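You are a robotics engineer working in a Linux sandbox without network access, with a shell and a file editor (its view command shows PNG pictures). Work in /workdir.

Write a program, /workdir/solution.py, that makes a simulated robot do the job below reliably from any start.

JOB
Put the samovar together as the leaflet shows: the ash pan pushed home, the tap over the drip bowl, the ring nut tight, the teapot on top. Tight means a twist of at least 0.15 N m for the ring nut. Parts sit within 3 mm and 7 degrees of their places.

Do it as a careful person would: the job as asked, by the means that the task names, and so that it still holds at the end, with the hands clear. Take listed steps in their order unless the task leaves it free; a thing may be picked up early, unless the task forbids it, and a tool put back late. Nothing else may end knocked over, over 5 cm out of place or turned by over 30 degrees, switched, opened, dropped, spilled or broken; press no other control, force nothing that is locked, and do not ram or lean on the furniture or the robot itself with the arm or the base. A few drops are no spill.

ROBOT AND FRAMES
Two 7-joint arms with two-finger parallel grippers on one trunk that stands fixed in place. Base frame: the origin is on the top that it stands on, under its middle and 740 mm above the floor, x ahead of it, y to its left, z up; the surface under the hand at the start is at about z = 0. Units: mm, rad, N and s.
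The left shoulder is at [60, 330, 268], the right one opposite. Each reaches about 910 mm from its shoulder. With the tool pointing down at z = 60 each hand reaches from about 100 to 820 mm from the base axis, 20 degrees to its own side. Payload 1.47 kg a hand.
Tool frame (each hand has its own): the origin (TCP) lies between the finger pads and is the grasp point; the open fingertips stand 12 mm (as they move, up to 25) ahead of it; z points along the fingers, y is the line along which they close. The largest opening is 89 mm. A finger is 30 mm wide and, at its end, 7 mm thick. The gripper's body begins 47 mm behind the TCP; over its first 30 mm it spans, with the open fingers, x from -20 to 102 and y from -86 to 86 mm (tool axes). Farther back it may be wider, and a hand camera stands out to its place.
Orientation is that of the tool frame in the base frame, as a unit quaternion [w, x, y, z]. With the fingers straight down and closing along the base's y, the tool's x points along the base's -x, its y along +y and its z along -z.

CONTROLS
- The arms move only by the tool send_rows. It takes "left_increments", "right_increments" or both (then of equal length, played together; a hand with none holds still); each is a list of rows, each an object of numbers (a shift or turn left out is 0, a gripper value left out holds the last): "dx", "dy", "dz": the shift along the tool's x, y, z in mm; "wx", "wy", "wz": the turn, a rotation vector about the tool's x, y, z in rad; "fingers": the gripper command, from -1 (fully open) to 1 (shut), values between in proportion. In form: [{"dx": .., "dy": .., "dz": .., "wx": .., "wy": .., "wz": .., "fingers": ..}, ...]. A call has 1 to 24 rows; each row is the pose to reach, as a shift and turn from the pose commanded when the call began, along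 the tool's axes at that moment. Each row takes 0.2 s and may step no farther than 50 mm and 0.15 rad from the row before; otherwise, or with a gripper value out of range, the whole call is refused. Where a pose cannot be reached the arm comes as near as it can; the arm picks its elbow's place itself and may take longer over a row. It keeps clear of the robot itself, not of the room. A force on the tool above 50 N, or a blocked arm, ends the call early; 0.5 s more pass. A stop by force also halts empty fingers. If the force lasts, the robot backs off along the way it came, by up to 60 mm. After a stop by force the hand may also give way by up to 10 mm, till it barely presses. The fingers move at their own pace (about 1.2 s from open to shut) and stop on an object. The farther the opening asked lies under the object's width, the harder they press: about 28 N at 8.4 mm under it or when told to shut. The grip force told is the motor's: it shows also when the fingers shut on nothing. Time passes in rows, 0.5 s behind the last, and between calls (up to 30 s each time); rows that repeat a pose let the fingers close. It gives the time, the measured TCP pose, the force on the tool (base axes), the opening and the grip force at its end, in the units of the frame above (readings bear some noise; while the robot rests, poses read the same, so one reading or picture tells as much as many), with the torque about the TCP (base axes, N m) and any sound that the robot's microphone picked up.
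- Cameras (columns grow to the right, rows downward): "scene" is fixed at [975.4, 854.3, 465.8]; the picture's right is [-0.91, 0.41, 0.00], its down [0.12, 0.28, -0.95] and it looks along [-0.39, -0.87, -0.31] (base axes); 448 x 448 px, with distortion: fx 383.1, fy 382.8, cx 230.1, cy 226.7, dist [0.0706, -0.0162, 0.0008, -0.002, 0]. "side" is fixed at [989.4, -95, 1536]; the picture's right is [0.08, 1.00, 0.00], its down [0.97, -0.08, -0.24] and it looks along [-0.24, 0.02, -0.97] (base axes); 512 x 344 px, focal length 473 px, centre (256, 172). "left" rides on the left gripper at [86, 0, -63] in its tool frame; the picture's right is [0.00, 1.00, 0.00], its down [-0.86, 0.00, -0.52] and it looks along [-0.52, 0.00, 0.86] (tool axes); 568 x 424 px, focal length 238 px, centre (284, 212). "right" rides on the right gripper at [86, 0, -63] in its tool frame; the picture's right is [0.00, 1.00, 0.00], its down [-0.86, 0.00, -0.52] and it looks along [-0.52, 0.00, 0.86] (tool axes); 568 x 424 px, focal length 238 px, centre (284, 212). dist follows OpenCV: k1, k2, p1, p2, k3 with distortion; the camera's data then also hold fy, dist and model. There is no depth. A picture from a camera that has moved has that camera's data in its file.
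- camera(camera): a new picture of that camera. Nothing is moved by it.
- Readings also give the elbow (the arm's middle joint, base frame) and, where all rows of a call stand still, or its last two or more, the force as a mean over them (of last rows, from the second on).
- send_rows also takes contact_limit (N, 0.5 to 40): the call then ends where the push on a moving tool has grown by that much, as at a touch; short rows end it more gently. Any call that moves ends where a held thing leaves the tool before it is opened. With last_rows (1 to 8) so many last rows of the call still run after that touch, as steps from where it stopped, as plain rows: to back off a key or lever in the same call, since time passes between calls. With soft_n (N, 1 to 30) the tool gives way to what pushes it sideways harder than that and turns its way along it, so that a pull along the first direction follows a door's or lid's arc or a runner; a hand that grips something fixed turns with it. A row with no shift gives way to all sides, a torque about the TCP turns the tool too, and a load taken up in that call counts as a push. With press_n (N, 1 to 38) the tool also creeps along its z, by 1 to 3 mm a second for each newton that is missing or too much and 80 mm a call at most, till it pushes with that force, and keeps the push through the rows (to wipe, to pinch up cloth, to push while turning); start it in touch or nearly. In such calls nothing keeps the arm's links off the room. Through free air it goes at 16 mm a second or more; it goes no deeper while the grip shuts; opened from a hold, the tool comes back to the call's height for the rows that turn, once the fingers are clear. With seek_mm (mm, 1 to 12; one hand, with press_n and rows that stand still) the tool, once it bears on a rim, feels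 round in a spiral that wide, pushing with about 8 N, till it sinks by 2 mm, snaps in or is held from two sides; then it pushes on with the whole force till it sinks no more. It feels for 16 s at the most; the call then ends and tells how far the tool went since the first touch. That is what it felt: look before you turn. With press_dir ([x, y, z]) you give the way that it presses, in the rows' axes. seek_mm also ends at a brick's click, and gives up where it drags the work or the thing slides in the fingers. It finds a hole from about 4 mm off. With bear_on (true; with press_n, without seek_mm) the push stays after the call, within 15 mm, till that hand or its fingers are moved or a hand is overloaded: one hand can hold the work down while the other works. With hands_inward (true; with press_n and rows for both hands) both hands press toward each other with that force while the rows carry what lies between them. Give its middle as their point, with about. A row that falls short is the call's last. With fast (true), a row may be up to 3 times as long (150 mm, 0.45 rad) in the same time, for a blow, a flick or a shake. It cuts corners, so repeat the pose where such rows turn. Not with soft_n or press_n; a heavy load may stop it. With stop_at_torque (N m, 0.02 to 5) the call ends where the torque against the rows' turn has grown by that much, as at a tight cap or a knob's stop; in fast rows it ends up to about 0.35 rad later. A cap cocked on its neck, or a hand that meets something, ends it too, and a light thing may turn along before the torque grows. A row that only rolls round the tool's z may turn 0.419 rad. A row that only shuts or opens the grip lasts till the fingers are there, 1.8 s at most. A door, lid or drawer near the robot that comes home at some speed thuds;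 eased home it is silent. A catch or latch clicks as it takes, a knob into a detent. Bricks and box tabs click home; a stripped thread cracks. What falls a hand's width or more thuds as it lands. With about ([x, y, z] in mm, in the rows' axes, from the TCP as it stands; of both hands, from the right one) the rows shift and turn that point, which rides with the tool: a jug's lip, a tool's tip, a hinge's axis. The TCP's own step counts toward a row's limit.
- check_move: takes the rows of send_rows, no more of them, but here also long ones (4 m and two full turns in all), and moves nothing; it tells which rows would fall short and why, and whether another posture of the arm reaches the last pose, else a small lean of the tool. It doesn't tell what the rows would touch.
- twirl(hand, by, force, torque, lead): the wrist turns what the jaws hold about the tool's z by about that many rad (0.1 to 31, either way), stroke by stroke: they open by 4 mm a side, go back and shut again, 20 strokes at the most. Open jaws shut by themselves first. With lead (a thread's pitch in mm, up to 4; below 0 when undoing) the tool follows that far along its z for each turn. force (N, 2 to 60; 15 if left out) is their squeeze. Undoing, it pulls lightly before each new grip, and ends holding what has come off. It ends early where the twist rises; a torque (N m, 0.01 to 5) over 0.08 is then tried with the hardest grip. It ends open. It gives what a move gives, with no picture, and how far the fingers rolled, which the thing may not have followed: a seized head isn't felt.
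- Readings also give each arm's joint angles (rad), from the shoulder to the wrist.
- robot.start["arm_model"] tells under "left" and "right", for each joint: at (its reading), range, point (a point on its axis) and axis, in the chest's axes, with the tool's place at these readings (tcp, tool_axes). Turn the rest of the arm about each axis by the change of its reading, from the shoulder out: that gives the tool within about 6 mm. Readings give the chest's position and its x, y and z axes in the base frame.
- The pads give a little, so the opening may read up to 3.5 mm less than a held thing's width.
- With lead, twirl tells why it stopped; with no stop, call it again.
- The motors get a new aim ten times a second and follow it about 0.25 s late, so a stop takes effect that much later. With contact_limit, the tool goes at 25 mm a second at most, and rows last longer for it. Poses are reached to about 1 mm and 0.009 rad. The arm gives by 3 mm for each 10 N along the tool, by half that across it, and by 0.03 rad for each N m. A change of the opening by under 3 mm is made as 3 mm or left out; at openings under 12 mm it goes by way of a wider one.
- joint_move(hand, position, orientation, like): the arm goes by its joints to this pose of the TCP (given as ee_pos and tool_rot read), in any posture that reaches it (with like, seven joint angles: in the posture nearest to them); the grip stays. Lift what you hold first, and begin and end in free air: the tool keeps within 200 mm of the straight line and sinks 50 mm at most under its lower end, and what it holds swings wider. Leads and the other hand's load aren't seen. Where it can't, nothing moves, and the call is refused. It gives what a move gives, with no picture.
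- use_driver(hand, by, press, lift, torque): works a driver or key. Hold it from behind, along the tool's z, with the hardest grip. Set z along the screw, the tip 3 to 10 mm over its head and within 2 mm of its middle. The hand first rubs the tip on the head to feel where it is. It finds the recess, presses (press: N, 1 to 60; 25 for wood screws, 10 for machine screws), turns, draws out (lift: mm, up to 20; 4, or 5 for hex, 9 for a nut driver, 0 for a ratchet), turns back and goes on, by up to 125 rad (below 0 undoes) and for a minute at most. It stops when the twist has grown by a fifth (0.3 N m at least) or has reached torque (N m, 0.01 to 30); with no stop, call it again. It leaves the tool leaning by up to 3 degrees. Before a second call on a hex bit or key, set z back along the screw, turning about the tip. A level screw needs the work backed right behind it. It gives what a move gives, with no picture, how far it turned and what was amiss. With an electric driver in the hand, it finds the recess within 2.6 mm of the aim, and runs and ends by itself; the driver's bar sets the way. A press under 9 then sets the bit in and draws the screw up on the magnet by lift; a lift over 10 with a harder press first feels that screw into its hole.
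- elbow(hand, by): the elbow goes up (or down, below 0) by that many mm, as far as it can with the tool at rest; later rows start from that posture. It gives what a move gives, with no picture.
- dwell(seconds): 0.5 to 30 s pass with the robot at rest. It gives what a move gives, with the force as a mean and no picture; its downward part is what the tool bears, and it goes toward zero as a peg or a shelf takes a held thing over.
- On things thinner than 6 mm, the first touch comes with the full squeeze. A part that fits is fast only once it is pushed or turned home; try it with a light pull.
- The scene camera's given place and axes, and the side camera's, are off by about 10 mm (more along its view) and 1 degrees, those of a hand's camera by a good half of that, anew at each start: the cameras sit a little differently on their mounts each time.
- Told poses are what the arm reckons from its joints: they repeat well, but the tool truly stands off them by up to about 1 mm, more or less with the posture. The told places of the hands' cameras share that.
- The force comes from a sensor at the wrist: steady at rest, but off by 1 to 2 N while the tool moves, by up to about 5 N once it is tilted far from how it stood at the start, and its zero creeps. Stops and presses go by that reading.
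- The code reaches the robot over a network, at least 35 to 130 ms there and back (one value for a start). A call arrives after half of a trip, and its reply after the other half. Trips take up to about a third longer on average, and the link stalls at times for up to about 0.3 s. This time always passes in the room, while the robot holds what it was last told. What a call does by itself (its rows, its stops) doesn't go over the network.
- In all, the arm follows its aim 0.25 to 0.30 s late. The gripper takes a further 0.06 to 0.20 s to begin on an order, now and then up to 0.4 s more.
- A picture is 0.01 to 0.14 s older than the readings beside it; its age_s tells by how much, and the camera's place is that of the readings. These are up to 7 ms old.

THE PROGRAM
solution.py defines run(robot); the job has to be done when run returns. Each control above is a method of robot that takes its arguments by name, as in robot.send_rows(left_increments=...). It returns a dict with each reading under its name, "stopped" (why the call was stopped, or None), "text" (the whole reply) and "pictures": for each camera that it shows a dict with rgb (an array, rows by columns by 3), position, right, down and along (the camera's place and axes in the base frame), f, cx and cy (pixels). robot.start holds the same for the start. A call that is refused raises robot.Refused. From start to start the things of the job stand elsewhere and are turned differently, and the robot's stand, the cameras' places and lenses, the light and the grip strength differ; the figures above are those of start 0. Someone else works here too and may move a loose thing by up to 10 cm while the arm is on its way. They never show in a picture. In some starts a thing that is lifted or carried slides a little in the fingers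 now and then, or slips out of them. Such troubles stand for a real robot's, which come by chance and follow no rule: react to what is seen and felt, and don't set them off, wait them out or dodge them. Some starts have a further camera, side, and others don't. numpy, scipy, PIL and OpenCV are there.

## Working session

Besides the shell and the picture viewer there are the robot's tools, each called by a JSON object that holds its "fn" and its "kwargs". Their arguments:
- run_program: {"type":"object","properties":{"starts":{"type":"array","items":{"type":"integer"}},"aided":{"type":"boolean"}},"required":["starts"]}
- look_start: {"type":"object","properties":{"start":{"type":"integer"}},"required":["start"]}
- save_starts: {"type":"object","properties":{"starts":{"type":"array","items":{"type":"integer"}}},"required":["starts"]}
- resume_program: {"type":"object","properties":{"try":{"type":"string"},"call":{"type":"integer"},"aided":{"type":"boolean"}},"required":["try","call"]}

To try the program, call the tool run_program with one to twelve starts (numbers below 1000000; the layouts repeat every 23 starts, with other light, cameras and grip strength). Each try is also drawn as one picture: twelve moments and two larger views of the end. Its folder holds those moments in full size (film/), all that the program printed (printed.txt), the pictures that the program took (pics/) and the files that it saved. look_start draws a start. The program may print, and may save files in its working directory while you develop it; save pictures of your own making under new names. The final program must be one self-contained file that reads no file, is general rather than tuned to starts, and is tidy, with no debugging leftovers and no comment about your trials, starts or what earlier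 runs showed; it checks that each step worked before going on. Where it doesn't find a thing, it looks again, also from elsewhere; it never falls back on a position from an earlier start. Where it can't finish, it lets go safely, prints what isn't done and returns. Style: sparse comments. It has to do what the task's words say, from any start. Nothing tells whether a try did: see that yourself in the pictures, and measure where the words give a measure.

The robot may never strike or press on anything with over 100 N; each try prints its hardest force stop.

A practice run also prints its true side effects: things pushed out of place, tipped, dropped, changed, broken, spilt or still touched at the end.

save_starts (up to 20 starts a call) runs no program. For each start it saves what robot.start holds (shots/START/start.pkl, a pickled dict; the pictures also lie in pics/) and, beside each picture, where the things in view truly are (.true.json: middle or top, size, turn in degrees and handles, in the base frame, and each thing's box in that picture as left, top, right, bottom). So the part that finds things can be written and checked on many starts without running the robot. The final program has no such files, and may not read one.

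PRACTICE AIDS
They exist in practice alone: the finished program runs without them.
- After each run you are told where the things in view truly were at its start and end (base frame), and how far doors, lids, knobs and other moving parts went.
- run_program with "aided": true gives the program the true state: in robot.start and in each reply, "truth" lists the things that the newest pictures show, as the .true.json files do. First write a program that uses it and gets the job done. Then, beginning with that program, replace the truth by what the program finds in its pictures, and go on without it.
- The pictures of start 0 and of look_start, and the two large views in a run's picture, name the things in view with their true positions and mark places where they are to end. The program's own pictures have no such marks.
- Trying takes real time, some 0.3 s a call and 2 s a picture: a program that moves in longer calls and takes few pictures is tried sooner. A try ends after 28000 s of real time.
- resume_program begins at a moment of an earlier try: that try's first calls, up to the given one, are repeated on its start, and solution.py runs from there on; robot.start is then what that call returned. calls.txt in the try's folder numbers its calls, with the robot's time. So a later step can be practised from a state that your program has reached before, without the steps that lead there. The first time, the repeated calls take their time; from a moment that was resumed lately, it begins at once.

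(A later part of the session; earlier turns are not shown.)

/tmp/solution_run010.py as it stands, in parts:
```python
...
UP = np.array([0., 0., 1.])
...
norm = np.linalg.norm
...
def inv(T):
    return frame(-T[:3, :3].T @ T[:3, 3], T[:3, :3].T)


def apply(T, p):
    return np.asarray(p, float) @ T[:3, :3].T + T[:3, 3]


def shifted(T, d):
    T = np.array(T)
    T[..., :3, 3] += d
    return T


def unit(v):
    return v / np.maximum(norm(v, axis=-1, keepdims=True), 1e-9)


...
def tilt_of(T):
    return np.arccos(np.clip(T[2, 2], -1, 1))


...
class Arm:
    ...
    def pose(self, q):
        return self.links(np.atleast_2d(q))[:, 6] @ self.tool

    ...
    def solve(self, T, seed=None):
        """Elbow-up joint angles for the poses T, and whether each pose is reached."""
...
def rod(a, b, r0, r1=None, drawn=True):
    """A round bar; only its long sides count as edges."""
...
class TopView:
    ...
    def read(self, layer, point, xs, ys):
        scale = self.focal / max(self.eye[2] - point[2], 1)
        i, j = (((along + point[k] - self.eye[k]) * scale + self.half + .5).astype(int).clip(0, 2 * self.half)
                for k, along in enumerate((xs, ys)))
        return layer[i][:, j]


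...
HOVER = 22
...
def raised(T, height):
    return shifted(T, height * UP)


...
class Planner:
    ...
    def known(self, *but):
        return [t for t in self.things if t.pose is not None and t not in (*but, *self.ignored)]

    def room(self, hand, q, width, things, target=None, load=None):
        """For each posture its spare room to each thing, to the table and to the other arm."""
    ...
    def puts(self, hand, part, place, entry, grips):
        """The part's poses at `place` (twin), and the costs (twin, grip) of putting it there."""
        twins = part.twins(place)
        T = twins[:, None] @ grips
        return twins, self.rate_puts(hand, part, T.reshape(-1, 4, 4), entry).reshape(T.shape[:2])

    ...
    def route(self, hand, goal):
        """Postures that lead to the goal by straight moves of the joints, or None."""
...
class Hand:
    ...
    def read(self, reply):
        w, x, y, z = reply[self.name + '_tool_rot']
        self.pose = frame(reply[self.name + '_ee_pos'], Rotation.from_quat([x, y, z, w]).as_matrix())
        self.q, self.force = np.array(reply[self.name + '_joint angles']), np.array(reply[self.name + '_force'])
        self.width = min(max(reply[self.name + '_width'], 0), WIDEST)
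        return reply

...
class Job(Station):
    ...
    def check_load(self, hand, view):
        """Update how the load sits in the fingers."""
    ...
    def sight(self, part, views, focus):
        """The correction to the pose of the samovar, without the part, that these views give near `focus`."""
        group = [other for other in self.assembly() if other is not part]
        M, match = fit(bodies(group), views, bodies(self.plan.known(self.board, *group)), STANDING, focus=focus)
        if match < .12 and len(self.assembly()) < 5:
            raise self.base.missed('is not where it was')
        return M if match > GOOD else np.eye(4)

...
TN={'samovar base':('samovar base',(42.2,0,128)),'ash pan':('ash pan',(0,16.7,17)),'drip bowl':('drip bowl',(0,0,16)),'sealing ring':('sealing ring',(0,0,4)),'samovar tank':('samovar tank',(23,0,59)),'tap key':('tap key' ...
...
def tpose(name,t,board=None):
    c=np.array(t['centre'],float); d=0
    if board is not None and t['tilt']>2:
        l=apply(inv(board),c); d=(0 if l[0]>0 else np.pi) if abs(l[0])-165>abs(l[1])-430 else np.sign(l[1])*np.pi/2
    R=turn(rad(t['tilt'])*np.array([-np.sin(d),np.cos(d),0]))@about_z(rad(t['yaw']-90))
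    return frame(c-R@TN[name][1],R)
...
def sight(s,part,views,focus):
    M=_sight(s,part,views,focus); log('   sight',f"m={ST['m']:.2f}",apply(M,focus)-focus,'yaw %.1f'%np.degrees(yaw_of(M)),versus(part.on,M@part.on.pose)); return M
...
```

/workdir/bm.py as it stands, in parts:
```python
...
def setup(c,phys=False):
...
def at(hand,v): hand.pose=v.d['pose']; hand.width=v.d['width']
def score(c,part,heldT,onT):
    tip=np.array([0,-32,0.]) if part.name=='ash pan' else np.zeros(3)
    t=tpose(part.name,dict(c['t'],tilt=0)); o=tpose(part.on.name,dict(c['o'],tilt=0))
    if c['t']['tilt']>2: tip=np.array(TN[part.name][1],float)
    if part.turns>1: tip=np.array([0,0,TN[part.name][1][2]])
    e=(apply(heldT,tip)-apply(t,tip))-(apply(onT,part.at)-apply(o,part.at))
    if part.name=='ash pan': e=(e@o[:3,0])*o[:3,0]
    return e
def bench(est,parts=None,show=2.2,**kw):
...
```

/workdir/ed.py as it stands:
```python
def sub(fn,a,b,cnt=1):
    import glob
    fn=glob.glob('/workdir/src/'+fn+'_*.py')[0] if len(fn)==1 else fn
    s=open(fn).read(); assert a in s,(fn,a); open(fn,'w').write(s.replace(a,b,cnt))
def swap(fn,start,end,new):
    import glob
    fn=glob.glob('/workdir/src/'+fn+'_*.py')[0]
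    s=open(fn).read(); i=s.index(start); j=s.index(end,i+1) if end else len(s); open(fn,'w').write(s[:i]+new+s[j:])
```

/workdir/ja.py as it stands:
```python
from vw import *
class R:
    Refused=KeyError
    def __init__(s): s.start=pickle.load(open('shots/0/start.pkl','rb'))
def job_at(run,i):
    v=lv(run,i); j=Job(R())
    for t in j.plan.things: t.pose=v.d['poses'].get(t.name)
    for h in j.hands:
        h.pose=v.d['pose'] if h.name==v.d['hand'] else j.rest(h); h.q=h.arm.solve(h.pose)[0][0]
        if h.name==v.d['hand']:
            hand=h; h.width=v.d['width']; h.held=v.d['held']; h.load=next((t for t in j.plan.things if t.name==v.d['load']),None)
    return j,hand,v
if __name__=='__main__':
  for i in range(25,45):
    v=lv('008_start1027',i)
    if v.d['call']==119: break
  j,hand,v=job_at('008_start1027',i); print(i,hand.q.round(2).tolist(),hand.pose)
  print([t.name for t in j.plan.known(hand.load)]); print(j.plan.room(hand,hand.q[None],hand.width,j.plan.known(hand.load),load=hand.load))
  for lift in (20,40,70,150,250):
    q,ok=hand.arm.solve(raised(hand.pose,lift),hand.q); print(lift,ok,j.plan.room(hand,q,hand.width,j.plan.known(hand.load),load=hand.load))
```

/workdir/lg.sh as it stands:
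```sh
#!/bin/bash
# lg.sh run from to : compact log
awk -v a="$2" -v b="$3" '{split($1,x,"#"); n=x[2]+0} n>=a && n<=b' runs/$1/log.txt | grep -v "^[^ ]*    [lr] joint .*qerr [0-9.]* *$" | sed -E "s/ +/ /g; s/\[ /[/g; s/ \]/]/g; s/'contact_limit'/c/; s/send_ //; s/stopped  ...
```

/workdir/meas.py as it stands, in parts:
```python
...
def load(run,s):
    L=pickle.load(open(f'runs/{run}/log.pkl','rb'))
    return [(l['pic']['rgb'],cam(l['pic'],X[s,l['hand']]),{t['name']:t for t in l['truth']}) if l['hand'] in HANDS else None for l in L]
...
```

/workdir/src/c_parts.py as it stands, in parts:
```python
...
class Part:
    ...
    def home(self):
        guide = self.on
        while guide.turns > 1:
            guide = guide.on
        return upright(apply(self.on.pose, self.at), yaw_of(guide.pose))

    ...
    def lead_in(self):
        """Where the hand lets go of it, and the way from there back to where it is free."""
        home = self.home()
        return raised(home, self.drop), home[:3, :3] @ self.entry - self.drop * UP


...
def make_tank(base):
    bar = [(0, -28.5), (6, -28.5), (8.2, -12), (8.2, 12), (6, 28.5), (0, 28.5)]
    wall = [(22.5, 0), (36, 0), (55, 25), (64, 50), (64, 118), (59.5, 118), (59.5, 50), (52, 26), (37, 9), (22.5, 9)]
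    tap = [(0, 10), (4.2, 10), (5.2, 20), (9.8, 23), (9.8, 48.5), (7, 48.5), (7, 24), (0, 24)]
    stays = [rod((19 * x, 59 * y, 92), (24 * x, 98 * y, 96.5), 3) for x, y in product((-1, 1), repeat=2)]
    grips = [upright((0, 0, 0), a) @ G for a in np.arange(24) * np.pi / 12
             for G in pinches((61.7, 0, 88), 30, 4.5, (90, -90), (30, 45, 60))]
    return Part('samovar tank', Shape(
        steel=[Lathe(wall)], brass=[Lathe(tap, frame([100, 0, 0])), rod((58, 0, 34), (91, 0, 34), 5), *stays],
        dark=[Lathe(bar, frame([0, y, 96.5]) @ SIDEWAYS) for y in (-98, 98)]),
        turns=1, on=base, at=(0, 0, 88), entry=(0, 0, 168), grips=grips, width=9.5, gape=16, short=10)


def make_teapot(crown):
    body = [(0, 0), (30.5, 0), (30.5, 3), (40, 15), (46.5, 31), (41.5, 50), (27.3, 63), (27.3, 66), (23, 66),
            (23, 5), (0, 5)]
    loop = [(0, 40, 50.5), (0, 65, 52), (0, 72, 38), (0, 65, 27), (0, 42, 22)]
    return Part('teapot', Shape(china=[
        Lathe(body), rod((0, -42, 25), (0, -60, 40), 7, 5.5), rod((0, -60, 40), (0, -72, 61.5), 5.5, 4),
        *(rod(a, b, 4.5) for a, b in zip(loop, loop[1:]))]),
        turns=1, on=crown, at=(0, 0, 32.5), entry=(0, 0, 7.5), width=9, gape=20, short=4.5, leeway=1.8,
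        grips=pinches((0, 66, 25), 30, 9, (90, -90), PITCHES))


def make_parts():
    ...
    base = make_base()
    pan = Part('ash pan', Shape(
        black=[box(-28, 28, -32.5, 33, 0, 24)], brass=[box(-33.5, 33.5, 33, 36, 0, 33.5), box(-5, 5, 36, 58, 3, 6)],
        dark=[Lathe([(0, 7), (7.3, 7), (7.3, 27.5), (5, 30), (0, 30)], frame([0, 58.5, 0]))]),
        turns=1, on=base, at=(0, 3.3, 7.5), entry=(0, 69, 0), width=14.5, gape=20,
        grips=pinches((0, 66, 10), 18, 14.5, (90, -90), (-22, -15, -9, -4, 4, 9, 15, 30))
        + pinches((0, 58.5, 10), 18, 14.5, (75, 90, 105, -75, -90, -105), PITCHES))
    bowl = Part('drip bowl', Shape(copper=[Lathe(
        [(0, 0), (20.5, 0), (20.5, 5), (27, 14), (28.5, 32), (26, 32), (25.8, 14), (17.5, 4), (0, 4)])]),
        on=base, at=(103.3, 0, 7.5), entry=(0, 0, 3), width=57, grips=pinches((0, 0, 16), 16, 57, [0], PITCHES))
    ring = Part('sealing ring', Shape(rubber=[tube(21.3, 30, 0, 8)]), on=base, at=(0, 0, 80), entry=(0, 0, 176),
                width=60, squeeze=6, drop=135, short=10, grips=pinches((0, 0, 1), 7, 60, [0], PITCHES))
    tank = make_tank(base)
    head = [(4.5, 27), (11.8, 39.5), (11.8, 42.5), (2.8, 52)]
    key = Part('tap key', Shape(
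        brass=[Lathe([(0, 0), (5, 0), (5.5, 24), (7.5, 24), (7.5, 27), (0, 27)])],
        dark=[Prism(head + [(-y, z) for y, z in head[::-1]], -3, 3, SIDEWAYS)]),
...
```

View /workdir/v/a.png

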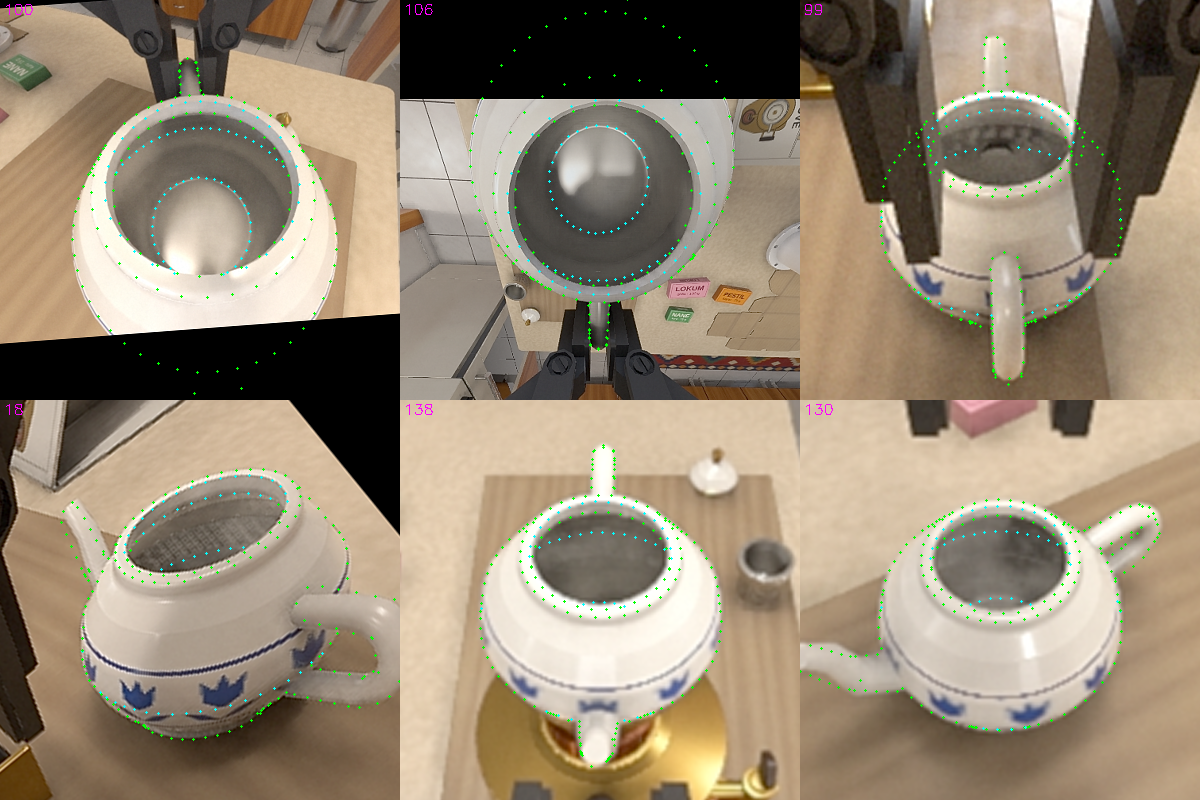

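```bash
cd /workdir; export OMP_NUM_THREADS=1 OPENBLAS_NUM_THREADS=1; python3 - <<'E'
from ed import *
swap('c',"    body = [(0, 0), (30.5, 0)","    loop =","""    body = [(0, 0), (30.8, 0), (30.8, 2), (39.3, 14), (46.5, 31), (43, 46), (34.5, 57), (27.3, 64), (27.3, 66),
            (24, 66), (23.5, 62), (38, 48), (43, 31), (38, 17), (26, 5.5), (0, 5.5)]
""")
sub('c',"tap = [(0, 10), (4.2, 10), (5.2, 20), (9.8, 23), (9.8, 48.5), (7, 48.5), (7, 24), (0, 24)]","tap = [(0, 9.5), (4.2, 9.5), (5.4, 19.5), (10, 23.7), (10, 48.5), (7.5, 48.5), (7.5, 24), (0, 24)]")
sub('c',"rod((58, 0, 34), (91, 0, 34), 5)","rod((58, 0, 33.5), (91, 0, 33.5), 4.8)")
sub('c',"(20.5, 5), (27, 14), (28.5, 32), (26, 32), (25.8, 14), (17.5, 4), (0, 4)]","(20.5, 4.5), (27, 14), (28.9, 32), (25.9, 32), (25.4, 14), (17.3, 4), (0, 4)]")
E
cat > t.py <<'E'
from bm import *
bench(current,phys=True)
def joint(c,phys=True):
    j,hand,part,vs=setup(c,phys); place,entry=part.lead_in()
    for v in vs: at(hand,v); j.check_load(hand,v)
    M=j.sight(part,vs[1:],place[:3,3]+entry)
    return score(c,part,part.pose,M@part.on.pose)
bench(joint)
E
python3 t.py
```

```text
ash pan       n=10 med 0.99 mean 1.06  2070/50:2.3
drip bowl     n=11 med 0.81 mean 0.85 
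sealing ring  n=9 med 0.86 mean 0.74 
samovar tank  n=7 med 1.97 mean 1.48  2079/54:2.2 2088/80:2.5
tap key       n=7 med 1.83 mean 1.86  2073/59:3.1 2075/59:2.8
tank lid      n=7 med 1.04 mean 1.09 
ring nut      n=7 med 1.23 mean 1.27  2080/69:2.8
crown         n=7 med 0.70 mean 0.89 
teapot        n=7 med 1.94 mean 1.82  2092/102:4.4
infuser       n=7 med 1.37 mean 1.22 
teapot lid    n=7 med 0.70 mean 0.87 
ALL 1.165
ash pan       n=10 med 0.61 mean 0.89 
drip bowl     n=11 med 0.77 mean 0.82 
sealing ring  n=9 med 0.72 mean 0.73 
samovar tank  n=7 med 2.35 mean 1.96  2073/51:2.9 2075/51:2.3 2079/54:2.9 2088/80:2.4
tap key       n=7 med 1.78 mean 1.89  2073/59:3.1 2075/59:2.7
tank lid      n=7 med 1.04 mean 1.09 
ring nut      n=7 med 1.22 mean 1.26  2080/69:2.9
crown         n=7 med 0.83 mean 0.88 
teapot        n=7 med 1.85 mean 1.80  2092/102:4.4
infuser       n=7 med 1.29 mean 1.17 
teapot lid    n=7 med 0.66 mean 0.78 
ALL 1.166
```

```bash
cd /workdir; export OMP_NUM_THREADS=1 OPENBLAS_NUM_THREADS=1; cat > t.py <<'E'
from bm import *
for name in ('samovar tank','tap key','tank lid','ring nut','infuser'):
  for c in C:
    if c['part']!=name: continue
    j,hand,part,vs=setup(c,True); place,entry=part.lead_in()
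    for v in vs: at(hand,v); j.check_load(hand,v)
    M=j.sight(part,[v],place[:3,3]+entry); o=tpose(part.on.name,dict(c['o'],tilt=0)); f=place[:3,3]+entry
    d=unit((f-v.eye)*[1,1,0]); Rr=np.array([d,np.cross(UP,d),UP])
    print(name[-7:],c['run'][-4:],'el %.0f'%np.degrees(np.arcsin(unit(v.eye-f)[2])),'held',Rr@(apply(part.pose,TN[name][1])-c['t']['centre']),'tilt %.1f'%np.degrees(tilt_of(part.pose)),c['t']['tilt'],'on',Rr@(apply(M@part.on.pose,part.at)-apply(o,part.at)),'M',Rr@(apply(M,f)-f))
E
python3 t.py
```

```text
ar tank 2073 el 78 held [ 0.3 -0.3  0.9] tilt 0.3 1 on [ 0.8 -1.4  0. ] M [ 0.3 -0.6  0. ]
ar tank 2075 el 76 held [ 1.4  2.1 -1.6] tilt 0.3 1 on [1.5 0.5 0. ] M [1.7 0.6 0. ]
ar tank 2077 el 76 held [ 0.1  0.7 -0.8] tilt 0.2 1 on [-0.6  1.2  0. ] M [-0.6  1.1  0. ]
ar tank 2079 el 77 held [-0.2 -2.1  0.1] tilt 0.6 1 on [ 1.7 -1.2 -0. ] M [ 2.  -1.7 -0. ]
ar tank 2080 el 75 held [ 1.5 -0.  -2.7] tilt 0.0 0 on [-0. -2. -0.] M [-0.9 -2.4 -0. ]
ar tank 2088 el 78 held [ 0.3 -1.2  0.6] tilt 2.3 1 on [ 0.4 -1.2 -0. ] M [-0.3  0.7 -0. ]
ar tank 2090 el 76 held [-0.7  0.3 -0.2] tilt 0.1 0 on [-0.6  0.2 -0. ] M [-0.5 -0.4 -0. ]
tap key 2073 el 49 held [ 0.1 -0.8 -0.8] tilt 0.9 1 on [-2.7  0.4  0.3] M [-1.5 -0.1  0.3]
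tap key 2075 el 68 held [ 1.2  0.2 -0.1] tilt 0.3 1 on [-1.2  1.5 -0. ] M [-0.6  0.1 -0. ]
tap key 2077 el 49 held [ 0.6  0.1 -1.1] tilt 1.0 2 on [-0.7 -1.2  0.1] M [-1.2 -0.   0.1]
tap key 2080 el 58 held [-0.7 -0.3 -1.3] tilt 1.5 1 on [-1.8 -1.1  0. ] M [ 0.6 -0.2  0. ]
tap key 2088 el 56 held [1.6 1.3 1.1] tilt 0.5 3 on [ 0.8  1.9 -0.1] M [-0.5 -0.6 -0.1]
tap key 2090 el 68 held [0.8 0.8 0.5] tilt 0.7 1 on [-0.4  2.3 -0.1] M [-1.   0.2 -0.1]
tap key 2092 el 66 held [ 0.4  0.  -1. ] tilt 0.3 1 on [ 0.5 -1.  -0.1] M [-1.9 -0.3 -0.1]
ank lid 2073 el 60 held [-0.4 -0.4  1.6] tilt 0.4 0 on [ 0.4 -0.7  0. ] M [0.  0.9 0. ]
ank lid 2075 el 41 held [-0.4 -0.4  1.1] tilt 0.3 1 on [-0.4 -0.4  0. ] M [-0.6  0.4  0. ]
ank lid 2077 el 58 held [0.9 0.1 1.2] tilt 0.5 0 on [-0.7  1.2 -0. ] M [ 0.6  0.7 -0. ]
ank lid 2080 el 59 held [-0.7  0.9  0.5] tilt 0.3 0 on [-1.  -0.1 -0. ] M [-0.2 -0.3 -0. ]
ank lid 2088 el 61 held [ 1.9 -0.7  0.6] tilt 0.3 1 on [ 3.1  0.  -0. ] M [-0.   0.2 -0. ]
ank lid 2090 el 60 held [-1.5 -0.3  1.2] tilt 0.2 1 on [-1.4 -1.   0.1] M [0.8 0.8 0.1]
ank lid 2092 el 37 held [ 0.2 -1.1 -0.5] tilt 0.4 0 on [-1.3 -1.5  0. ] M [ 0.  -1.3  0. ]
ing nut 2073 el 49 held [-0.5 -0.   0.4] tilt 0.4 0 on [0.5 0.5 0.3] M [0.2 0.5 0.3]
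ing nut 2075 el 64 held [ 0.8 -0.6  0.3] tilt 0.0 1 on [ 0.7 -0.3  0. ] M [-0.1 -1.2  0. ]
ing nut 2077 el 50 held [-0.5 -0.3  0.8] tilt 1.2 0 on [-0.2  0.   0. ] M [-0.4 -1.6  0. ]
ing nut 2080 el 50 held [-0.9  1.   0.1] tilt 1.2 1 on [ 1.8  0.6 -0.1] M [-0.2  0.4 -0.1]
ing nut 2088 el 49 held [-0.9 -2.3  0.5] tilt 0.3 1 on [ 0.2 -1.6 -0.1] M [ 0.  -0.6 -0.1]
ing nut 2090 el 74 held [-0.6  1.4 -0.1] tilt 0.4 1 on [ 0.6  1.1 -0.1] M [-0.7 -0.2 -0.1]
ing nut 2092 el 46 held [-1.4 -0.1 -0.2] tilt 0.7 0 on [-0.2 -1.4 -0.1] M [-0.4 -1.1 -0.1]
infuser 2073 el 76 held [ 0.3  0.  -0.4] tilt 0.3 0 on [0.6 0.7 0.5] M [0.6 0.2 0. ]
infuser 2075 el 58 held [-1.4  0.5  0.7] tilt 0.4 1 on [0.1 0.7 0.5] M [ 0.5 -0.3 -0. ]
infuser 2077 el 74 held [ 0.2  0.7 -0.8] tilt 0.3 0 on [-1.3  0.3  0.5] M [-0.1  1.1  0. ]
infuser 2080 el 66 held [-0.8  1.5 -0. ] tilt 0.2 1 on [0.3 1.4 0.5] M [ 0.  -1.1 -0. ]
infuser 2088 el 67 held [-0.7 -1.9 -0.2] tilt 0.3 2 on [-0.5 -1.9  0.4] M [ 0.8 -0.1 -0.1]
infuser 2090 el 65 held [ 0.  -0.1  0.9] tilt 0.3 1 on [0.  1.3 0.5] M [1.1 0.1 0. ]
infuser 2092 el 63 held [-1.1 -0.4 -0.1] tilt 0.9 1 on [0.8 0.5 0.4] M [-0.1 -1.  -0.1]
```

```bash
cd /workdir; cat > solution.py <<'E'
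import numpy as np
from scipy.spatial.transform import Rotation
np.set_printoptions(precision=1,suppress=True)
def run(robot):
    r=robot.start; w,x,y,z=r['right_tool_rot']; R=Rotation.from_quat([x,y,z,w]).as_matrix(); p0=np.array(r['right_ee_pos']); S=dict(p=p0,R=R)
    name,depth={True:('samovar tank',172),False:('ring nut',30)}[p0[2]>350] if abs(p0[0]-552)>10 else ('sealing ring',42)
    def mv(d,pace,**o):
        s=S['R'].T@(p0+d-S['p']); tw=Rotation.from_matrix(S['R'].T@R).as_rotvec(); n=min(int(np.linalg.norm(s)/pace)+1,22)
        rows=[dict(zip(('dx','dy','dz','wx','wy','wz'),(np.r_[s,tw]*(k+1)/n).tolist())) for k in range(n)]
        r=robot.send_rows(right_increments=rows+rows[-1:],**o); S['p']=np.array(r['right_ee_pos']); w,x,y,z=r['right_tool_rot']; S['R']=Rotation.from_quat([x,y,z,w]).as_matrix(); return r
    def truth():
        T={t['name']:t for t in robot.camera(camera='right')['truth']}; t=T[name]; return t['centre'],t['tilt']
    print(p0,truth())
    for dx,dy,o in [(0,0,dict(soft_n=1,contact_limit=6)),(0,0,dict(soft_n=2,contact_limit=6)),(2,0,dict(soft_n=1,contact_limit=6)),(-2,0,dict(soft_n=1,contact_limit=6)),(0,2,dict(soft_n=1,contact_limit=6)),(0,-2,dict(soft_n=1,contact_limit=6))]:
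        mv(np.array([dx,dy,2]),10); a=S['p']-p0
        try: r=mv(np.array([dx,dy,-depth]),3,**o)
        except robot.Refused as e: print(e); return
        b=S['p']-p0
        print(dx,dy,o,a,b,np.degrees(Rotation.from_matrix(S['R']@R.T).as_rotvec()),r['right_force'],(r['stopped'] or '')[:60],truth())
        mv(np.array([b[0],b[1],4]),10)
E
```

```text
(no output)
```

{"fn": "resume_program", "kwargs": {"try": "010_start2073", "call": 116, "aided": true}}

```text
start 2073: the program ran to its end; ended at 733 s after 25 calls; force stops 0; side effects: sv seal is still touched; picture: runs/012_start2073/film.png
truly, at the start (base frame, mm): samovar base middle [594.0, -135.0, 140.0], turned 90.0 degrees; ash pan middle [605.0, 6.0, 29.0], turned 104.0 degrees; drip bowl middle [738.0, 43.0, 28.0], turned 66.0 degrees; sealing ring middle [671.0, -268.0, 16.0], turned 11.0 degrees; samovar tank middle [514.0, -350.0, 71.0], turned 90.0 degrees; tap key middle [726.0, -115.0, 38.0], turned -66.0 degrees; tank lid middle [489.0, 268.0, 27.0], turned 69.0 degrees; samovar crown middle [535.0, -603.0, 20.0], turned -71.0 degrees; small teapot middle [482.0, 51.0, 45.0], turned 90.0 degrees; tea infuser middle [653.0, 202.0, 35.0], turned 6.0 degrees; teapot lid middle [761.0, 208.0, 28.0], turned 161.0 degrees; ring nut middle [741.0, -421.0, 21.0], turned 66.0 degrees; turkish delight box middle [286.0, 160.0, 11.0], turned -174.0 degrees; dried mint box middle [280.0, 260.0, 9.0], turned 175.0 degrees; samovar leaflet middle [255.0, -368.0, 133.0], turned 95.0 degrees; fruit leather pack middle [155.0, 180.0, 9.0], turned 172.0 degrees
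truly, at the end (base frame, mm): samovar base middle [594.0, -135.0, 140.0], turned 90.0 degrees; ash pan middle [552.0, -115.0, 37.0], turned 90.0 degrees; drip bowl middle [656.0, -135.0, 36.0], turned 172.0 degrees; sealing ring middle [553.0, -136.0, 279.0], turned 44.0 degrees; samovar tank middle [514.0, -350.0, 71.0], turned 90.0 degrees; tap key middle [726.0, -115.0, 38.0], turned -66.0 degrees; tank lid middle [489.0, 268.0, 27.0], turned 69.0 degrees; samovar crown middle [535.0, -603.0, 20.0], turned -71.0 degrees; small teapot middle [482.0, 51.0, 45.0], turned 90.0 degrees; tea infuser middle [653.0, 202.0, 35.0], turned 6.0 degrees; teapot lid middle [762.0, 208.0, 28.0], turned 161.0 degrees; ring nut middle [741.0, -421.0, 21.0], turned 66.0 degrees; samovar board middle [582.0, -135.0, 14.0], turned 90.0 degrees; samovar leaflet middle [255.0, -368.0, 133.0], turned 95.0 degrees
[ 553.7 -133.6  291.7] ([554.0, -134.0, 274.0], 1)
0 0 {'soft_n': 1, 'contact_limit': 6} [0.1 0.2 2.2] [ -0.8  -0.2 -42.4] [ 0.1  0.  -0. ] [0.1, -0.6, 0.2]  ([553.0, -135.0, 231.0], 1)
0 0 {'soft_n': 2, 'contact_limit': 6} [0.4 0.8 2.4] [-0.3  0.1 -5.9] [-0.3 -0.3  0. ] [0.4, -0.1, -0.2] stopped in row 5 (right hand): the force on the tool changed ([553.0, -134.0, 268.0], 3)
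2 0 {'soft_n': 1, 'contact_limit': 6} [2.  0.1 2.9] [ 1.3  0.2 -3.8] [ 0.3 -0.1  0. ] [0.0, 0.0, 0.3] stopped in row 5 (right hand): the force on the tool changed ([555.0, -134.0, 270.0], 4)
-2 0 {'soft_n': 1, 'contact_limit': 6} [-1.3 -0.4  1.9] [ -2.1  -0.1 -42.4] [ 0.3 -0.3  0. ] [0.6, -0.3, -0.4]  ([552.0, -134.0, 231.0], 3)
0 2 {'soft_n': 1, 'contact_limit': 6} [-0.1  1.8  1.9] [-0.4  1.9 -4.7] [-0.4 -0.1  0. ] [0.1, -0.3, 0.5] stopped in row 5 (right hand): the force on the tool changed ([553.0, -133.0, 269.0], 4)
0 -2 {'soft_n': 1, 'contact_limit': 6} [-0.2 -2.2  1.4] [ -0.3  -1.2 -42.2] [ 0.4  0.6 -0. ] [-1.4, -0.7, 0.1]  ([553.0, -135.0, 231.0], 4)
```

{"fn": "resume_program", "kwargs": {"try": "010_start2080", "call": 240, "aided": true}}

```text
start 2080: the program ran to its end; ended at 914 s after 25 calls; force stops 0; side effects: sv nut is still touched; picture: runs/013_start2080/film.png
truly, at the start (base frame, mm): samovar base middle [543.0, -175.0, 140.0], turned 90.0 degrees; ash pan middle [558.0, -33.0, 29.0], turned -180.0 degrees; drip bowl middle [677.0, -6.0, 28.0], turned -124.0 degrees; sealing ring middle [701.0, -172.0, 14.0], turned -57.0 degrees; samovar tank middle [463.0, -390.0, 71.0], turned 90.0 degrees; tap key middle [621.0, -585.0, 38.0], turned -6.0 degrees; tank lid middle [385.0, 222.0, 25.0], turned -157.0 degrees; samovar crown middle [523.0, -639.0, 20.0], turned -114.0 degrees; small teapot middle [414.0, -7.0, 45.0], turned -179.0 degrees; tea infuser middle [671.0, 106.0, 35.0], turned 134.0 degrees; teapot lid middle [554.0, 123.0, 34.0], turned 153.0 degrees; ring nut middle [682.0, -413.0, 21.0], turned 43.0 degrees; samovar board middle [530.0, -175.0, 14.0], turned 90.0 degrees; samovar leaflet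 middle [260.0, -435.0, 133.0], turned 90.0 degrees; turkish delight box middle [236.0, 110.0, 11.0], turned -174.0 degrees; dried mint box middle [230.0, 210.0, 9.0], turned 175.0 degrees
truly, at the end (base frame, mm): samovar base middle [533.0, -178.0, 162.0], turned 94.0 degrees; ash pan middle [483.0, -165.0, 62.0], turned 94.0 degrees; drip bowl middle [589.0, -177.0, 55.0], turned 127.0 degrees; sealing ring middle [487.0, -182.0, 121.0], turned -51.0 degrees; samovar tank middle [514.0, -179.0, 183.0], turned 96.0 degrees; tap key middle [591.0, -171.0, 168.0], turned -84.0 degrees; tank lid middle [496.0, -179.0, 252.0], turned 96.0 degrees; samovar crown middle [523.0, -639.0, 20.0], turned -114.0 degrees; small teapot middle [414.0, -7.0, 45.0], turned -179.0 degrees; tea infuser middle [671.0, 106.0, 35.0], turned 134.0 degrees; teapot lid middle [554.0, 123.0, 34.0], turned 153.0 degrees; ring nut middle [497.0, -178.0, 274.0], turned 90.0 degrees; samovar board middle [530.0, -175.0, 14.0], turned 90.0 degrees; samovar leaflet middle [243.0, -429.0, 133.0], turned 94.0 degrees
truly, parts that move: big cooker oven dial turns from 0 (shut) to 260 (open) degrees: 0 at the start, 0 to 0 on the way, 0 at the end
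[ 497.3 -178.4  296.4] ([499.0, -175.0, 278.0], 3)
0 0 {'soft_n': 1, 'contact_limit': 6} [0.2 0.2 1.6] [  1.1   0.2 -28.4] [-0.1 -0.6  0. ] [3.9, 1.6, 1.0]  ([500.0, -175.0, 249.0], 0)
0 0 {'soft_n': 2, 'contact_limit': 6} [0.8 0.7 2.4] [ -1.4   1.2 -28.1] [-0.2  0.1 -0.1] [-0.3, 3.4, -2.6] stopped in row 12 (right hand): the force on the tool change ([497.0, -174.0, 249.0], 0)
2 0 {'soft_n': 1, 'contact_limit': 6} [ 1.8 -0.1  1.5] [  0.2  -0.1 -21.4] [-0.2 -0.2 -0.3] [-1.5, -0.8, -18.9] stopped in row 11 (right hand): the force on the tool change ([499.0, -175.0, 254.0], 2)
-2 0 {'soft_n': 1, 'contact_limit': 6} [-1.9 -0.1  1.4] [ -3.7  -1.1 -20.5] [ 0.3 -0.2 -0.3] [-0.9, -0.9, -19.2] stopped in row 10 (right hand): the force on the tool change ([495.0, -176.0, 254.0], 2)
0 2 {'soft_n': 1, 'contact_limit': 6} [-0.3  2.6  2.7] [ -1.2   1.4 -20.8] [ 0.  -0.4  0. ] [-1.0, -0.4, -18.8] stopped in row 10 (right hand): the force on the tool change ([497.0, -174.0, 254.0], 2)
0 -2 {'soft_n': 1, 'contact_limit': 6} [-0.3 -2.2  2. ] [ -1.4  -3.  -20.1] [ 0.2 -0.3 -0. ] [-1.2, -0.5, -19.8] stopped in row 10 (right hand): the force on the tool change ([497.0, -178.0, 254.0], 2)
```

{"fn": "resume_program", "kwargs": {"try": "010_start2088", "call": 292, "aided": true}}

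```text
start 2088: the program ran to its end; ended at 982 s after 25 calls; force stops 0; side effects: sv tank is still touched; picture: runs/014_start2088/film.png
truly, at the start (base frame, mm): samovar base middle [697.0, -205.0, 140.0], turned -1.0 degrees; ash pan middle [595.0, 37.0, 29.0], turned 90.0 degrees; drip bowl middle [731.0, 254.0, 28.0], turned -129.0 degrees; sealing ring middle [421.0, -117.0, 16.0], turned 11.0 degrees; samovar tank middle [513.0, -340.0, 71.0], turned 90.0 degrees; tap key middle [640.0, -374.0, 38.0], turned 94.0 degrees; tank lid middle [490.0, 230.0, 27.0], turned 90.0 degrees; samovar crown middle [525.0, -551.0, 32.0], turned 133.0 degrees; small teapot middle [489.0, 20.0, 45.0], turned 93.0 degrees; tea infuser middle [676.0, -10.0, 35.0], turned -92.0 degrees; teapot lid middle [707.0, 164.0, 34.0], turned 9.0 degrees; ring nut middle [741.0, -370.0, 21.0], turned 38.0 degrees; samovar leaflet middle [263.0, -353.0, 133.0], turned 90.0 degrees; turkish delight box middle [286.0, 160.0, 11.0], turned -174.0 degrees; samovar board middle [580.0, -125.0, 14.0], turned 90.0 degrees; dried mint box middle [280.0, 260.0, 9.0], turned 175.0 degrees
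truly, at the end (base frame, mm): samovar base middle [634.0, -180.0, 140.0], turned -120.0 degrees; ash pan middle [661.0, -218.0, 37.0], turned -120.0 degrees; drip bowl middle [581.0, -149.0, 36.0], turned 168.0 degrees; sealing ring middle [671.0, -200.0, 96.0], turned 18.0 degrees; samovar tank middle [652.0, -191.0, 319.0], turned -121.0 degrees; tap key middle [640.0, -374.0, 38.0], turned 94.0 degrees; tank lid middle [490.0, 230.0, 27.0], turned 90.0 degrees; samovar crown middle [525.0, -551.0, 32.0], turned 133.0 degrees; small teapot middle [489.0, 20.0, 45.0], turned 93.0 degrees; tea infuser middle [676.0, -10.0, 35.0], turned -92.0 degrees; teapot lid middle [707.0, 164.0, 34.0], turned 9.0 degrees; ring nut middle [741.0, -370.0, 21.0], turned 38.0 degrees; samovar board middle [580.0, -125.0, 14.0], turned 90.0 degrees
[ 720.7 -235.1  376.5] ([651.0, -191.0, 317.0], 1)
0 0 {'soft_n': 1, 'contact_limit': 6} [-0.9  0.6  1.6] [-0.7  0.3  0.5] [-0.3 -0.6  0. ] [1.6, 0.0, -6.0] stopped in row 2 (right hand): the force on the tool changed ([651.0, -190.0, 317.0], 1)
0 0 {'soft_n': 2, 'contact_limit': 6} [ 0.3 -0.1  1.3] [-0.1  0.4 -9.9] [-0.3 -0.3  0.1] [0.9, -0.4, -6.3] stopped in row 3 (right hand): the force on the tool changed ([651.0, -190.0, 307.0], 1)
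2 0 {'soft_n': 1, 'contact_limit': 6} [ 1.7 -0.1  0.5] [ 2.5  0.4 -7.9] [0.3 0.3 0. ] [0.1, -0.1, -6.2] stopped in row 3 (right hand): the force on the tool changed ([653.0, -190.0, 310.0], 1)
-2 0 {'soft_n': 1, 'contact_limit': 6} [-0.9 -0.5  1.9] [ -1.6  -1.4 -48.3] [-0.6 -0.3 -0.1] [1.3, 0.3, -5.8] stopped in row 8 (right hand): the force on the tool changed ([651.0, -191.0, 267.0], 2)
0 2 {'soft_n': 1, 'contact_limit': 6} [ 0.3  0.5 -0.3] [  1.4   2.7 -84.8] [ 0.3 -0.1 -0.2] [0.3, -0.8, -7.3] stopped in row 12 (right hand): the force on the tool change ([652.0, -189.0, 231.0], 1)
0 -2 {'soft_n': 1, 'contact_limit': 6} [ 0.1 -0.3  2.3] [ 0.  -1.  -0.9] [ 0.7 -0.3 -0.1] [0.1, 0.4, -6.1] stopped in row 2 (right hand): the force on the tool changed ([652.0, -190.0, 314.0], 1)
```

```bash
cd /workdir; cp /tmp/solution_run010.py solution.py; export OMP_NUM_THREADS=1 OPENBLAS_NUM_THREADS=1; ./lg.sh 010_start2084 35 76 150 | grep -v " fit " | grep -E "found (base|ash|leaf|tank |teapot |board)|SETB|insert|fetch|aside|put_|set_down|\[0 0 0\]" | head -24; echo; ./lg.sh 010_start2073 248 262 150 | grep -v " fit "; echo; ./lg.sh 010_start2075 44 51 150 | grep -v " fit "
```

```text
45s#35 found board [529. -74.3 -2.] yaw -0 tilt 0 
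45s#35 found leaflet [104.8 -318.7 82.7] yaw 180 tilt 96 err [2.6 -2. -63.8] tilt 95.9/0 yaw 179.9
45s#35 found base [543.9 -77.1 11.3] yaw -172 tilt 0 err [-0.4 -0. -0.6] tilt 0.2/0 yaw -0.0
45s#35 found ash pan [567.6 76. 11.6] yaw -78 tilt 0 err [-0.1 0.5 -0.4] tilt 0.0/0 yaw 0.2
45s#35 found tank [440.7 -290.6 8.1] yaw -0 tilt 1 err [-0.6 -0.6 -3.4] tilt 1.3/0 yaw -0.1
45s#35 found tank lid [403.2 273.7 12.4] yaw 79 tilt 0 err [0.2 0.7 0.4] tilt 0.0/0 yaw 0.1
45s#35 found teapot [414.9 124. 12.4] yaw 88 tilt 0 err [0.9 0. 0.4] tilt 0.0/0 yaw 0.1
45s#35 found teapot lid [643. 283.6 11.7] yaw -0 tilt 0 err [-0. 0.6 -0.8] tilt 0.0/0
45s#35 set_aside ash pan 
45s#35 fetch ash pan 
117s#42 r [0 0 0] at [625.6 87.3 116.8] F [0.1 -0.4 0.1] w 34.0 0.1 
138s#46 r [0 0 0] at [630.2 89. 43.5] F [-0.3 -0.6 0.4] w 15.6 26.1 
142s#49 set_down right 
211s#54 r [0 0 0] at [538.8 96.6 43.2] F [0.1 -0.6 0.4] w 24.8 0.1 
260s#60 fetch ash pan 
332s#67 r [0 0 0] at [531.1 96.4 116.8] F [-0.1 -0.3 0.3] w 34.8 0.2 
360s#71 r [0 0 0] at [535.8 96.8 46.4] F [-0.5 -0.6 0.2] w 15.6 23.9 
367s#74 insert right 
367s#74 SETBACK insert no clear way for the arm
367s#74 put_away right 
367s#74 set_down right 

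1046s#248 r [0.9 1.6 34.8] {c: 8} at [730.3 -422. 76.] F [0.4 -0.2 0.1] w 77.9 0.0 
1048s#249 r [-0.5 -0.5 35.4] {c: 6} at [739.3 -421.3 41.8] F [0.2 0.1 0.2] w 77.9 0.0 
1050s#250 r [0 0 0] at [739.2 -421.2 41.7] F [0.3 -0.1 0.3] w 45.9 0.1 
1051s#251 r [0 0 0] at [739.2 -421.3 41.7] F [0.3 -0.2 0.2] w 77.9 0.0 
1053s#252 r [0. -0.1 -70.] at [721. -422. 109.2] F [0.3 -0.4 0.] w 77.9 0.1 
1053s#252 SETBACK grasp the grip missed the ring nut
1053s#252 mount ring nut 
1053s#252 fetch ring nut 
1053s#252 inspect ring nut right 
1059s#256 settle ring nut [73, 74] m=0.07 [729. -421.9 15.3] err [55.9 -2.4 2.2] tilt 27.9/0
1059s#256 SETBACK inspect the ring nut is not where it was
1059s#256 mount ring nut 
1059s#256 search ring nut 
1064s#260 SETBACK search no clear way for the arm
1064s#260 mount ring nut 
1064s#260 search ring nut 

95s#44 l [-0.3 0.2 35.2] {c: 8} at [660.7 308.5 83.5] F [0.1 0.1 -0.4] w 34.0 0.1 
98s#45 l [0. -0.1 34.4] {c: 6} at [655.9 311.1 49.7] F [-0.1 0.3 -0.3] w 34.0 0.0 
100s#46 l [0 0 0] at [655.8 311.1 49.8] F [-0.3 0.2 -0.3] w 15.6 27.6 
102s#47 l [-2.3 -0. -14.8] at [656. 310.9 65.1] F [-0.3 -0.2 -1.8] w 15.6 28.3 
104s#48 l [-7. -0. -44.5] at [655.8 311. 110.] F [-0.3 0.1 -1.4] w 15.6 28.2 
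104s#49 insert left 
104s#49 SETBACK insert no clear way for the arm
104s#49 mount ash pan 
104s#49 put_away left 
104s#49 set_down left 
```

```bash
cd /workdir; export OMP_NUM_THREADS=1 OPENBLAS_NUM_THREADS=1; cat >> ja.py <<'E'
def at_call(run,call):
    i=max(i for i in range(400) if os.path.exists(f'runs/{run}/view{i}.pkl') and pickle.load(open(f'runs/{run}/view{i}.pkl','rb'))['call']<=call)
    j,hand,v=job_at(run,i); j.unseen.pose=None
    for p in j.parts: p.placed=p.pose is not None and p.on.pose is not None and norm(p.pose[:3,3]-p.home()[:3,3])<5; p.margin=1 if p.placed else 4
    return j,hand,v
E
python3 - <<'E'
import re
s=open('/workdir/ja.py').read(); a=s.index("if __name__"); b=s.index("def at_call"); open('/workdir/ja.py','w').write(s[:a]+s[b:])
E
cat > t.py <<'E'
from ja import *
np.set_printoptions(precision=2)
for run,call in (('010_start2084',74),('010_start2075',49),('010_start2070',136)):
    j,hand,v=at_call(run,call); part=hand.load; place,entry=part.lead_in()
    twins,cost=j.plan.puts(hand,part,place,entry,inv(hand.held)[None]); q,_=hand.arm.solve(raised(shifted(twins,entry),HOVER)@inv(hand.held))
    things=j.plan.known(part); names=['arm','table']+[t.name for t in things]
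    print(run,hand.name,cost.ravel(),'q',hand.q,'goal',q[0],hand.pose[:3,3],hand.arm.pose(q)[0,:3,3])
    for qq in (hand.q,q[0]): r=j.plan.room(hand,qq[None],hand.width,things,load=part)[0]; print('   room',{n:round(x,1) for n,x in zip(names,r) if x<20})
    print('   route',j.plan.route(hand,q[0]))
E
python3 t.py
```

```text
010_start2084 right [0.37] q [ 0.74  0.66 -0.    1.48 -0.04  0.95 -2.37] goal [0.2  0.36 0.01 2.04 0.09 0.74 1.57] [537.68  96.1  104.2 ] [ 563.26 -215.09   76.78]
   room {}
   room {'samovar base': np.float64(-2.2), 'samovar tank': np.float64(20.0)}
   route None
010_start2075 left [0.33] q [ 0.06  0.66 -0.01  1.44 -0.07  1.19 -0.42] goal [-0.03  0.28  0.01  2.15  0.23  0.72  1.39] [656.37 311.41 110.74] [548.11 313.64  79.09]
   room {}
   room {'samovar base': np.float64(-2.4), 'teapot': np.float64(15.9)}
   route None
010_start2070 right [0.82] q [ 0.79  0.68 -0.03  1.44 -0.29  1.02 -1.51] goal [ 0.73  0.89 -0.01  1.13 -0.14  1.35 -0.54] [552.98  78.47 109.61] [549.06  58.99  80.42]
   room {}
   room {'samovar base': np.float64(-2.3)}
   route [[ 0.8   0.77 -0.02  0.57 -0.25  1.78 -1.7 ]
 [ 0.73  0.89 -0.01  1.13 -0.14  1.35 -0.54]]
```

```bash
cd /workdir; ./lg.sh 010_start2079 134 138 190 | grep -v " fit "; grep -E "#(187|188|189|190) " runs/010_start2079/log.txt | sed -E 's/ +/ /g' | cut -c1-330; echo; ./lg.sh 010_start2075 236 254 150 | grep -E "settle|fit|SETB"; ./lg.sh 010_start2075 418 426 150 | grep -E "settle|fit|SETB"; echo; ./lg.sh 010_start2090 91 98 150 | grep -E "settle|fit|SETB";  ./lg.sh 010_start2092 66 73 150 | grep -E "settle|fit|SETB"
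```

```text
761s#134 r [0 0 0] at [517.9 -433.2 178.6] F [0.4 0.2 -0.3] w 25.2 0.1 
761s#135 settle tank [40, 41, 42] m=0.55 [571.1 -369.9 12.1] err [-0.1 -1.2 0.1] tilt 0.1/0 yaw -0.4
761s#135 grasp tank right 
763s#136 r [0.4 -0.7 35.3] {c: 8} at [520.8 -434. 177.7] F [0. 0.4 0.8] w 25.2 0.1 STOP1 the force on the tool cha 
764s#137 r [-1.3 -1.1 -2.3] at [517.4 -432.1 177.7] F [0.3 0.3 -0.5] w 25.2 0.0 
764s#137 SETBACK grasp the fingers met something at the tank
764s#137 mount tank 
764s#137 fetch tank 
764s#137 inspect tank right 
847s#187 r joint at [ 640. -394.5 337.9] F [ 0.1 0.2 -0.7] w 20.0 0.0 qerr 0.02 
848s#188 r joint at [ 652.7 -404.4 121. ] F [ 0.1 0. -0.7] w 20.0 0.1 qerr 0.06 stopped (right hand): the arm was blocked (hand on something outside); the commanded pose is now the measured one [-0.22, 0.39, 0.02, 2.34, -0.25, -0.4, 0.08]
848s#188 SETBACK inspect the arm was stopped on its way
848s#188 mount tap key (real 13634 cpu 1316)
848s#188 fetch tap key (real 13635 cpu 1317)
848s#188 inspect tap key right (real 13635 cpu 1317)
850s#189 r joint at [ 655.6 -403.3 126.1] F [ 0.1 0.1 -0.9] w 20.0 0.0 qerr 0.06 stopped (right hand): the arm was blocked (hand on something outside); the commanded pose is now the measured one [-0.22, 0.39, 0.03, 2.34, -0.26, -0.42, 0.08]
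850s#189 SETBACK inspect the arm was stopped on its way
850s#189 mount tap key (real 13643 cpu 1317)
850s#189 fetch tap key (real 13643 cpu 1317)
850s#189 inspect tap key right (real 13644 cpu 1318)
852s#190 r joint at [ 657.6 -402. 129.5] F [ 0.3 0. -0.7] w 20.0 0.1 qerr 0.06 stopped (right hand): the arm was blocked (hand on something outside); the commanded pose is now the measured one [-0.23, 0.39, 0.04, 2.33, -0.26, -0.44, 0.09]
852s#190 SETBACK inspect the arm was stopped on its way
852s#190 mount tap key (real 13652 cpu 1318)
852s#190 fetch tap key (real 13652 cpu 1318)
852s#190 inspect tap key right (real 13652 cpu 1318)

930s#236 fit tank lid [68, 69] m=0.72 [550.7 174.5 213.2] err [0.8 -0.5 1.2] tilt 0.1/0 yaw -0.4
930s#236 fit tank lid [68, 69] m=0.72 [550.8 174.5 213.3] err [0.8 -0.6 1.3] tilt 0.3/0 yaw -0.5
940s#242 settle ring nut [70, 71] m=0.75 [700. -214.4 11.9] err [0. 0.6 -0.1] tilt 0.0/0
945s#245 settle ring nut [70, 71, 72] m=0.74 [700.1 -214.4 11.8] err [0.1 0.7 -0.2] tilt 0.0/0
945s#245 fit ring nut [72] m=0.73 [700. -214.3 11.4] err [-0. 0.8 -0.6] tilt 0.5/0
945s#245 SETBACK fetch the ring nut has moved
952s#250 settle ring nut [73, 74] m=0.73 [700.3 -214.5 12.] err [0.3 0.5 -0.] tilt 0.0/0
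955s#253 settle ring nut [73, 74, 75] m=0.73 [700.3 -214.4 11.9] err [0.3 0.6 -0.1] tilt 0.0/0
955s#253 fit ring nut [75] m=0.75 [700.1 -214.2 11.5] err [0. 0.9 -0.5] tilt 0.5/0
955s#253 SETBACK fetch the ring nut has moved
1295s#421 settle teapot lid [119, 120] m=0.72 [716.5 571. 11.7] err [0.5 0. -0.8] tilt 0.0/0
1301s#425 settle teapot lid [119, 120, 121] m=0.77 [716.5 571. 11.9] err [0.5 -0. -0.6] tilt 0.0/0
1301s#425 fit teapot lid [121] m=0.85 [716.6 570.9 12.2] err [0.4 -0.1 -0.3] tilt 0.5/0
1301s#425 SETBACK fetch the teapot lid has moved

324s#91 fit ash pan [29, 30] m=0.63 [438.3 -56.1 19.8] err [-0.5 -0.4 -0.2] tilt 0.1/0 yaw 0.3
324s#91 fit ash pan [29, 30] m=0.65 [439.6 -55.9 21.5] err [-0. -0.3 1.5] tilt 2.5/0 yaw 0.5
391s#95 settle drip bowl [31, 32] m=0.60 [671.4 44.8 11.6] err [-0.6 0.8 -0.4] tilt 0.0/0
426s#98 settle drip bowl [31, 32, 33] m=0.57 [671.3 44.7 11.6] err [-0.7 0.7 -0.4] tilt 0.1/0
426s#98 fit drip bowl [33] m=0.59 [670.8 44.2 10.9] err [-1.4 0.3 -1.1] tilt 0.9/0
426s#98 SETBACK fetch the drip bowl has moved
325s#70 settle drip bowl [24, 25] m=0.62 [637. 247.3 11.4] err [1. -0.7 -0.6] tilt 0.0/0
359s#73 settle drip bowl [24, 25, 26] m=0.63 [637.2 247.4 11.2] err [1.2 -0.6 -0.8] tilt 0.1/0
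359s#73 fit drip bowl [26] m=0.64 [637.2 247.5 11.3] err [1.3 -0.6 -0.7] tilt 0.6/0
359s#73 SETBACK fetch the drip bowl has moved
```

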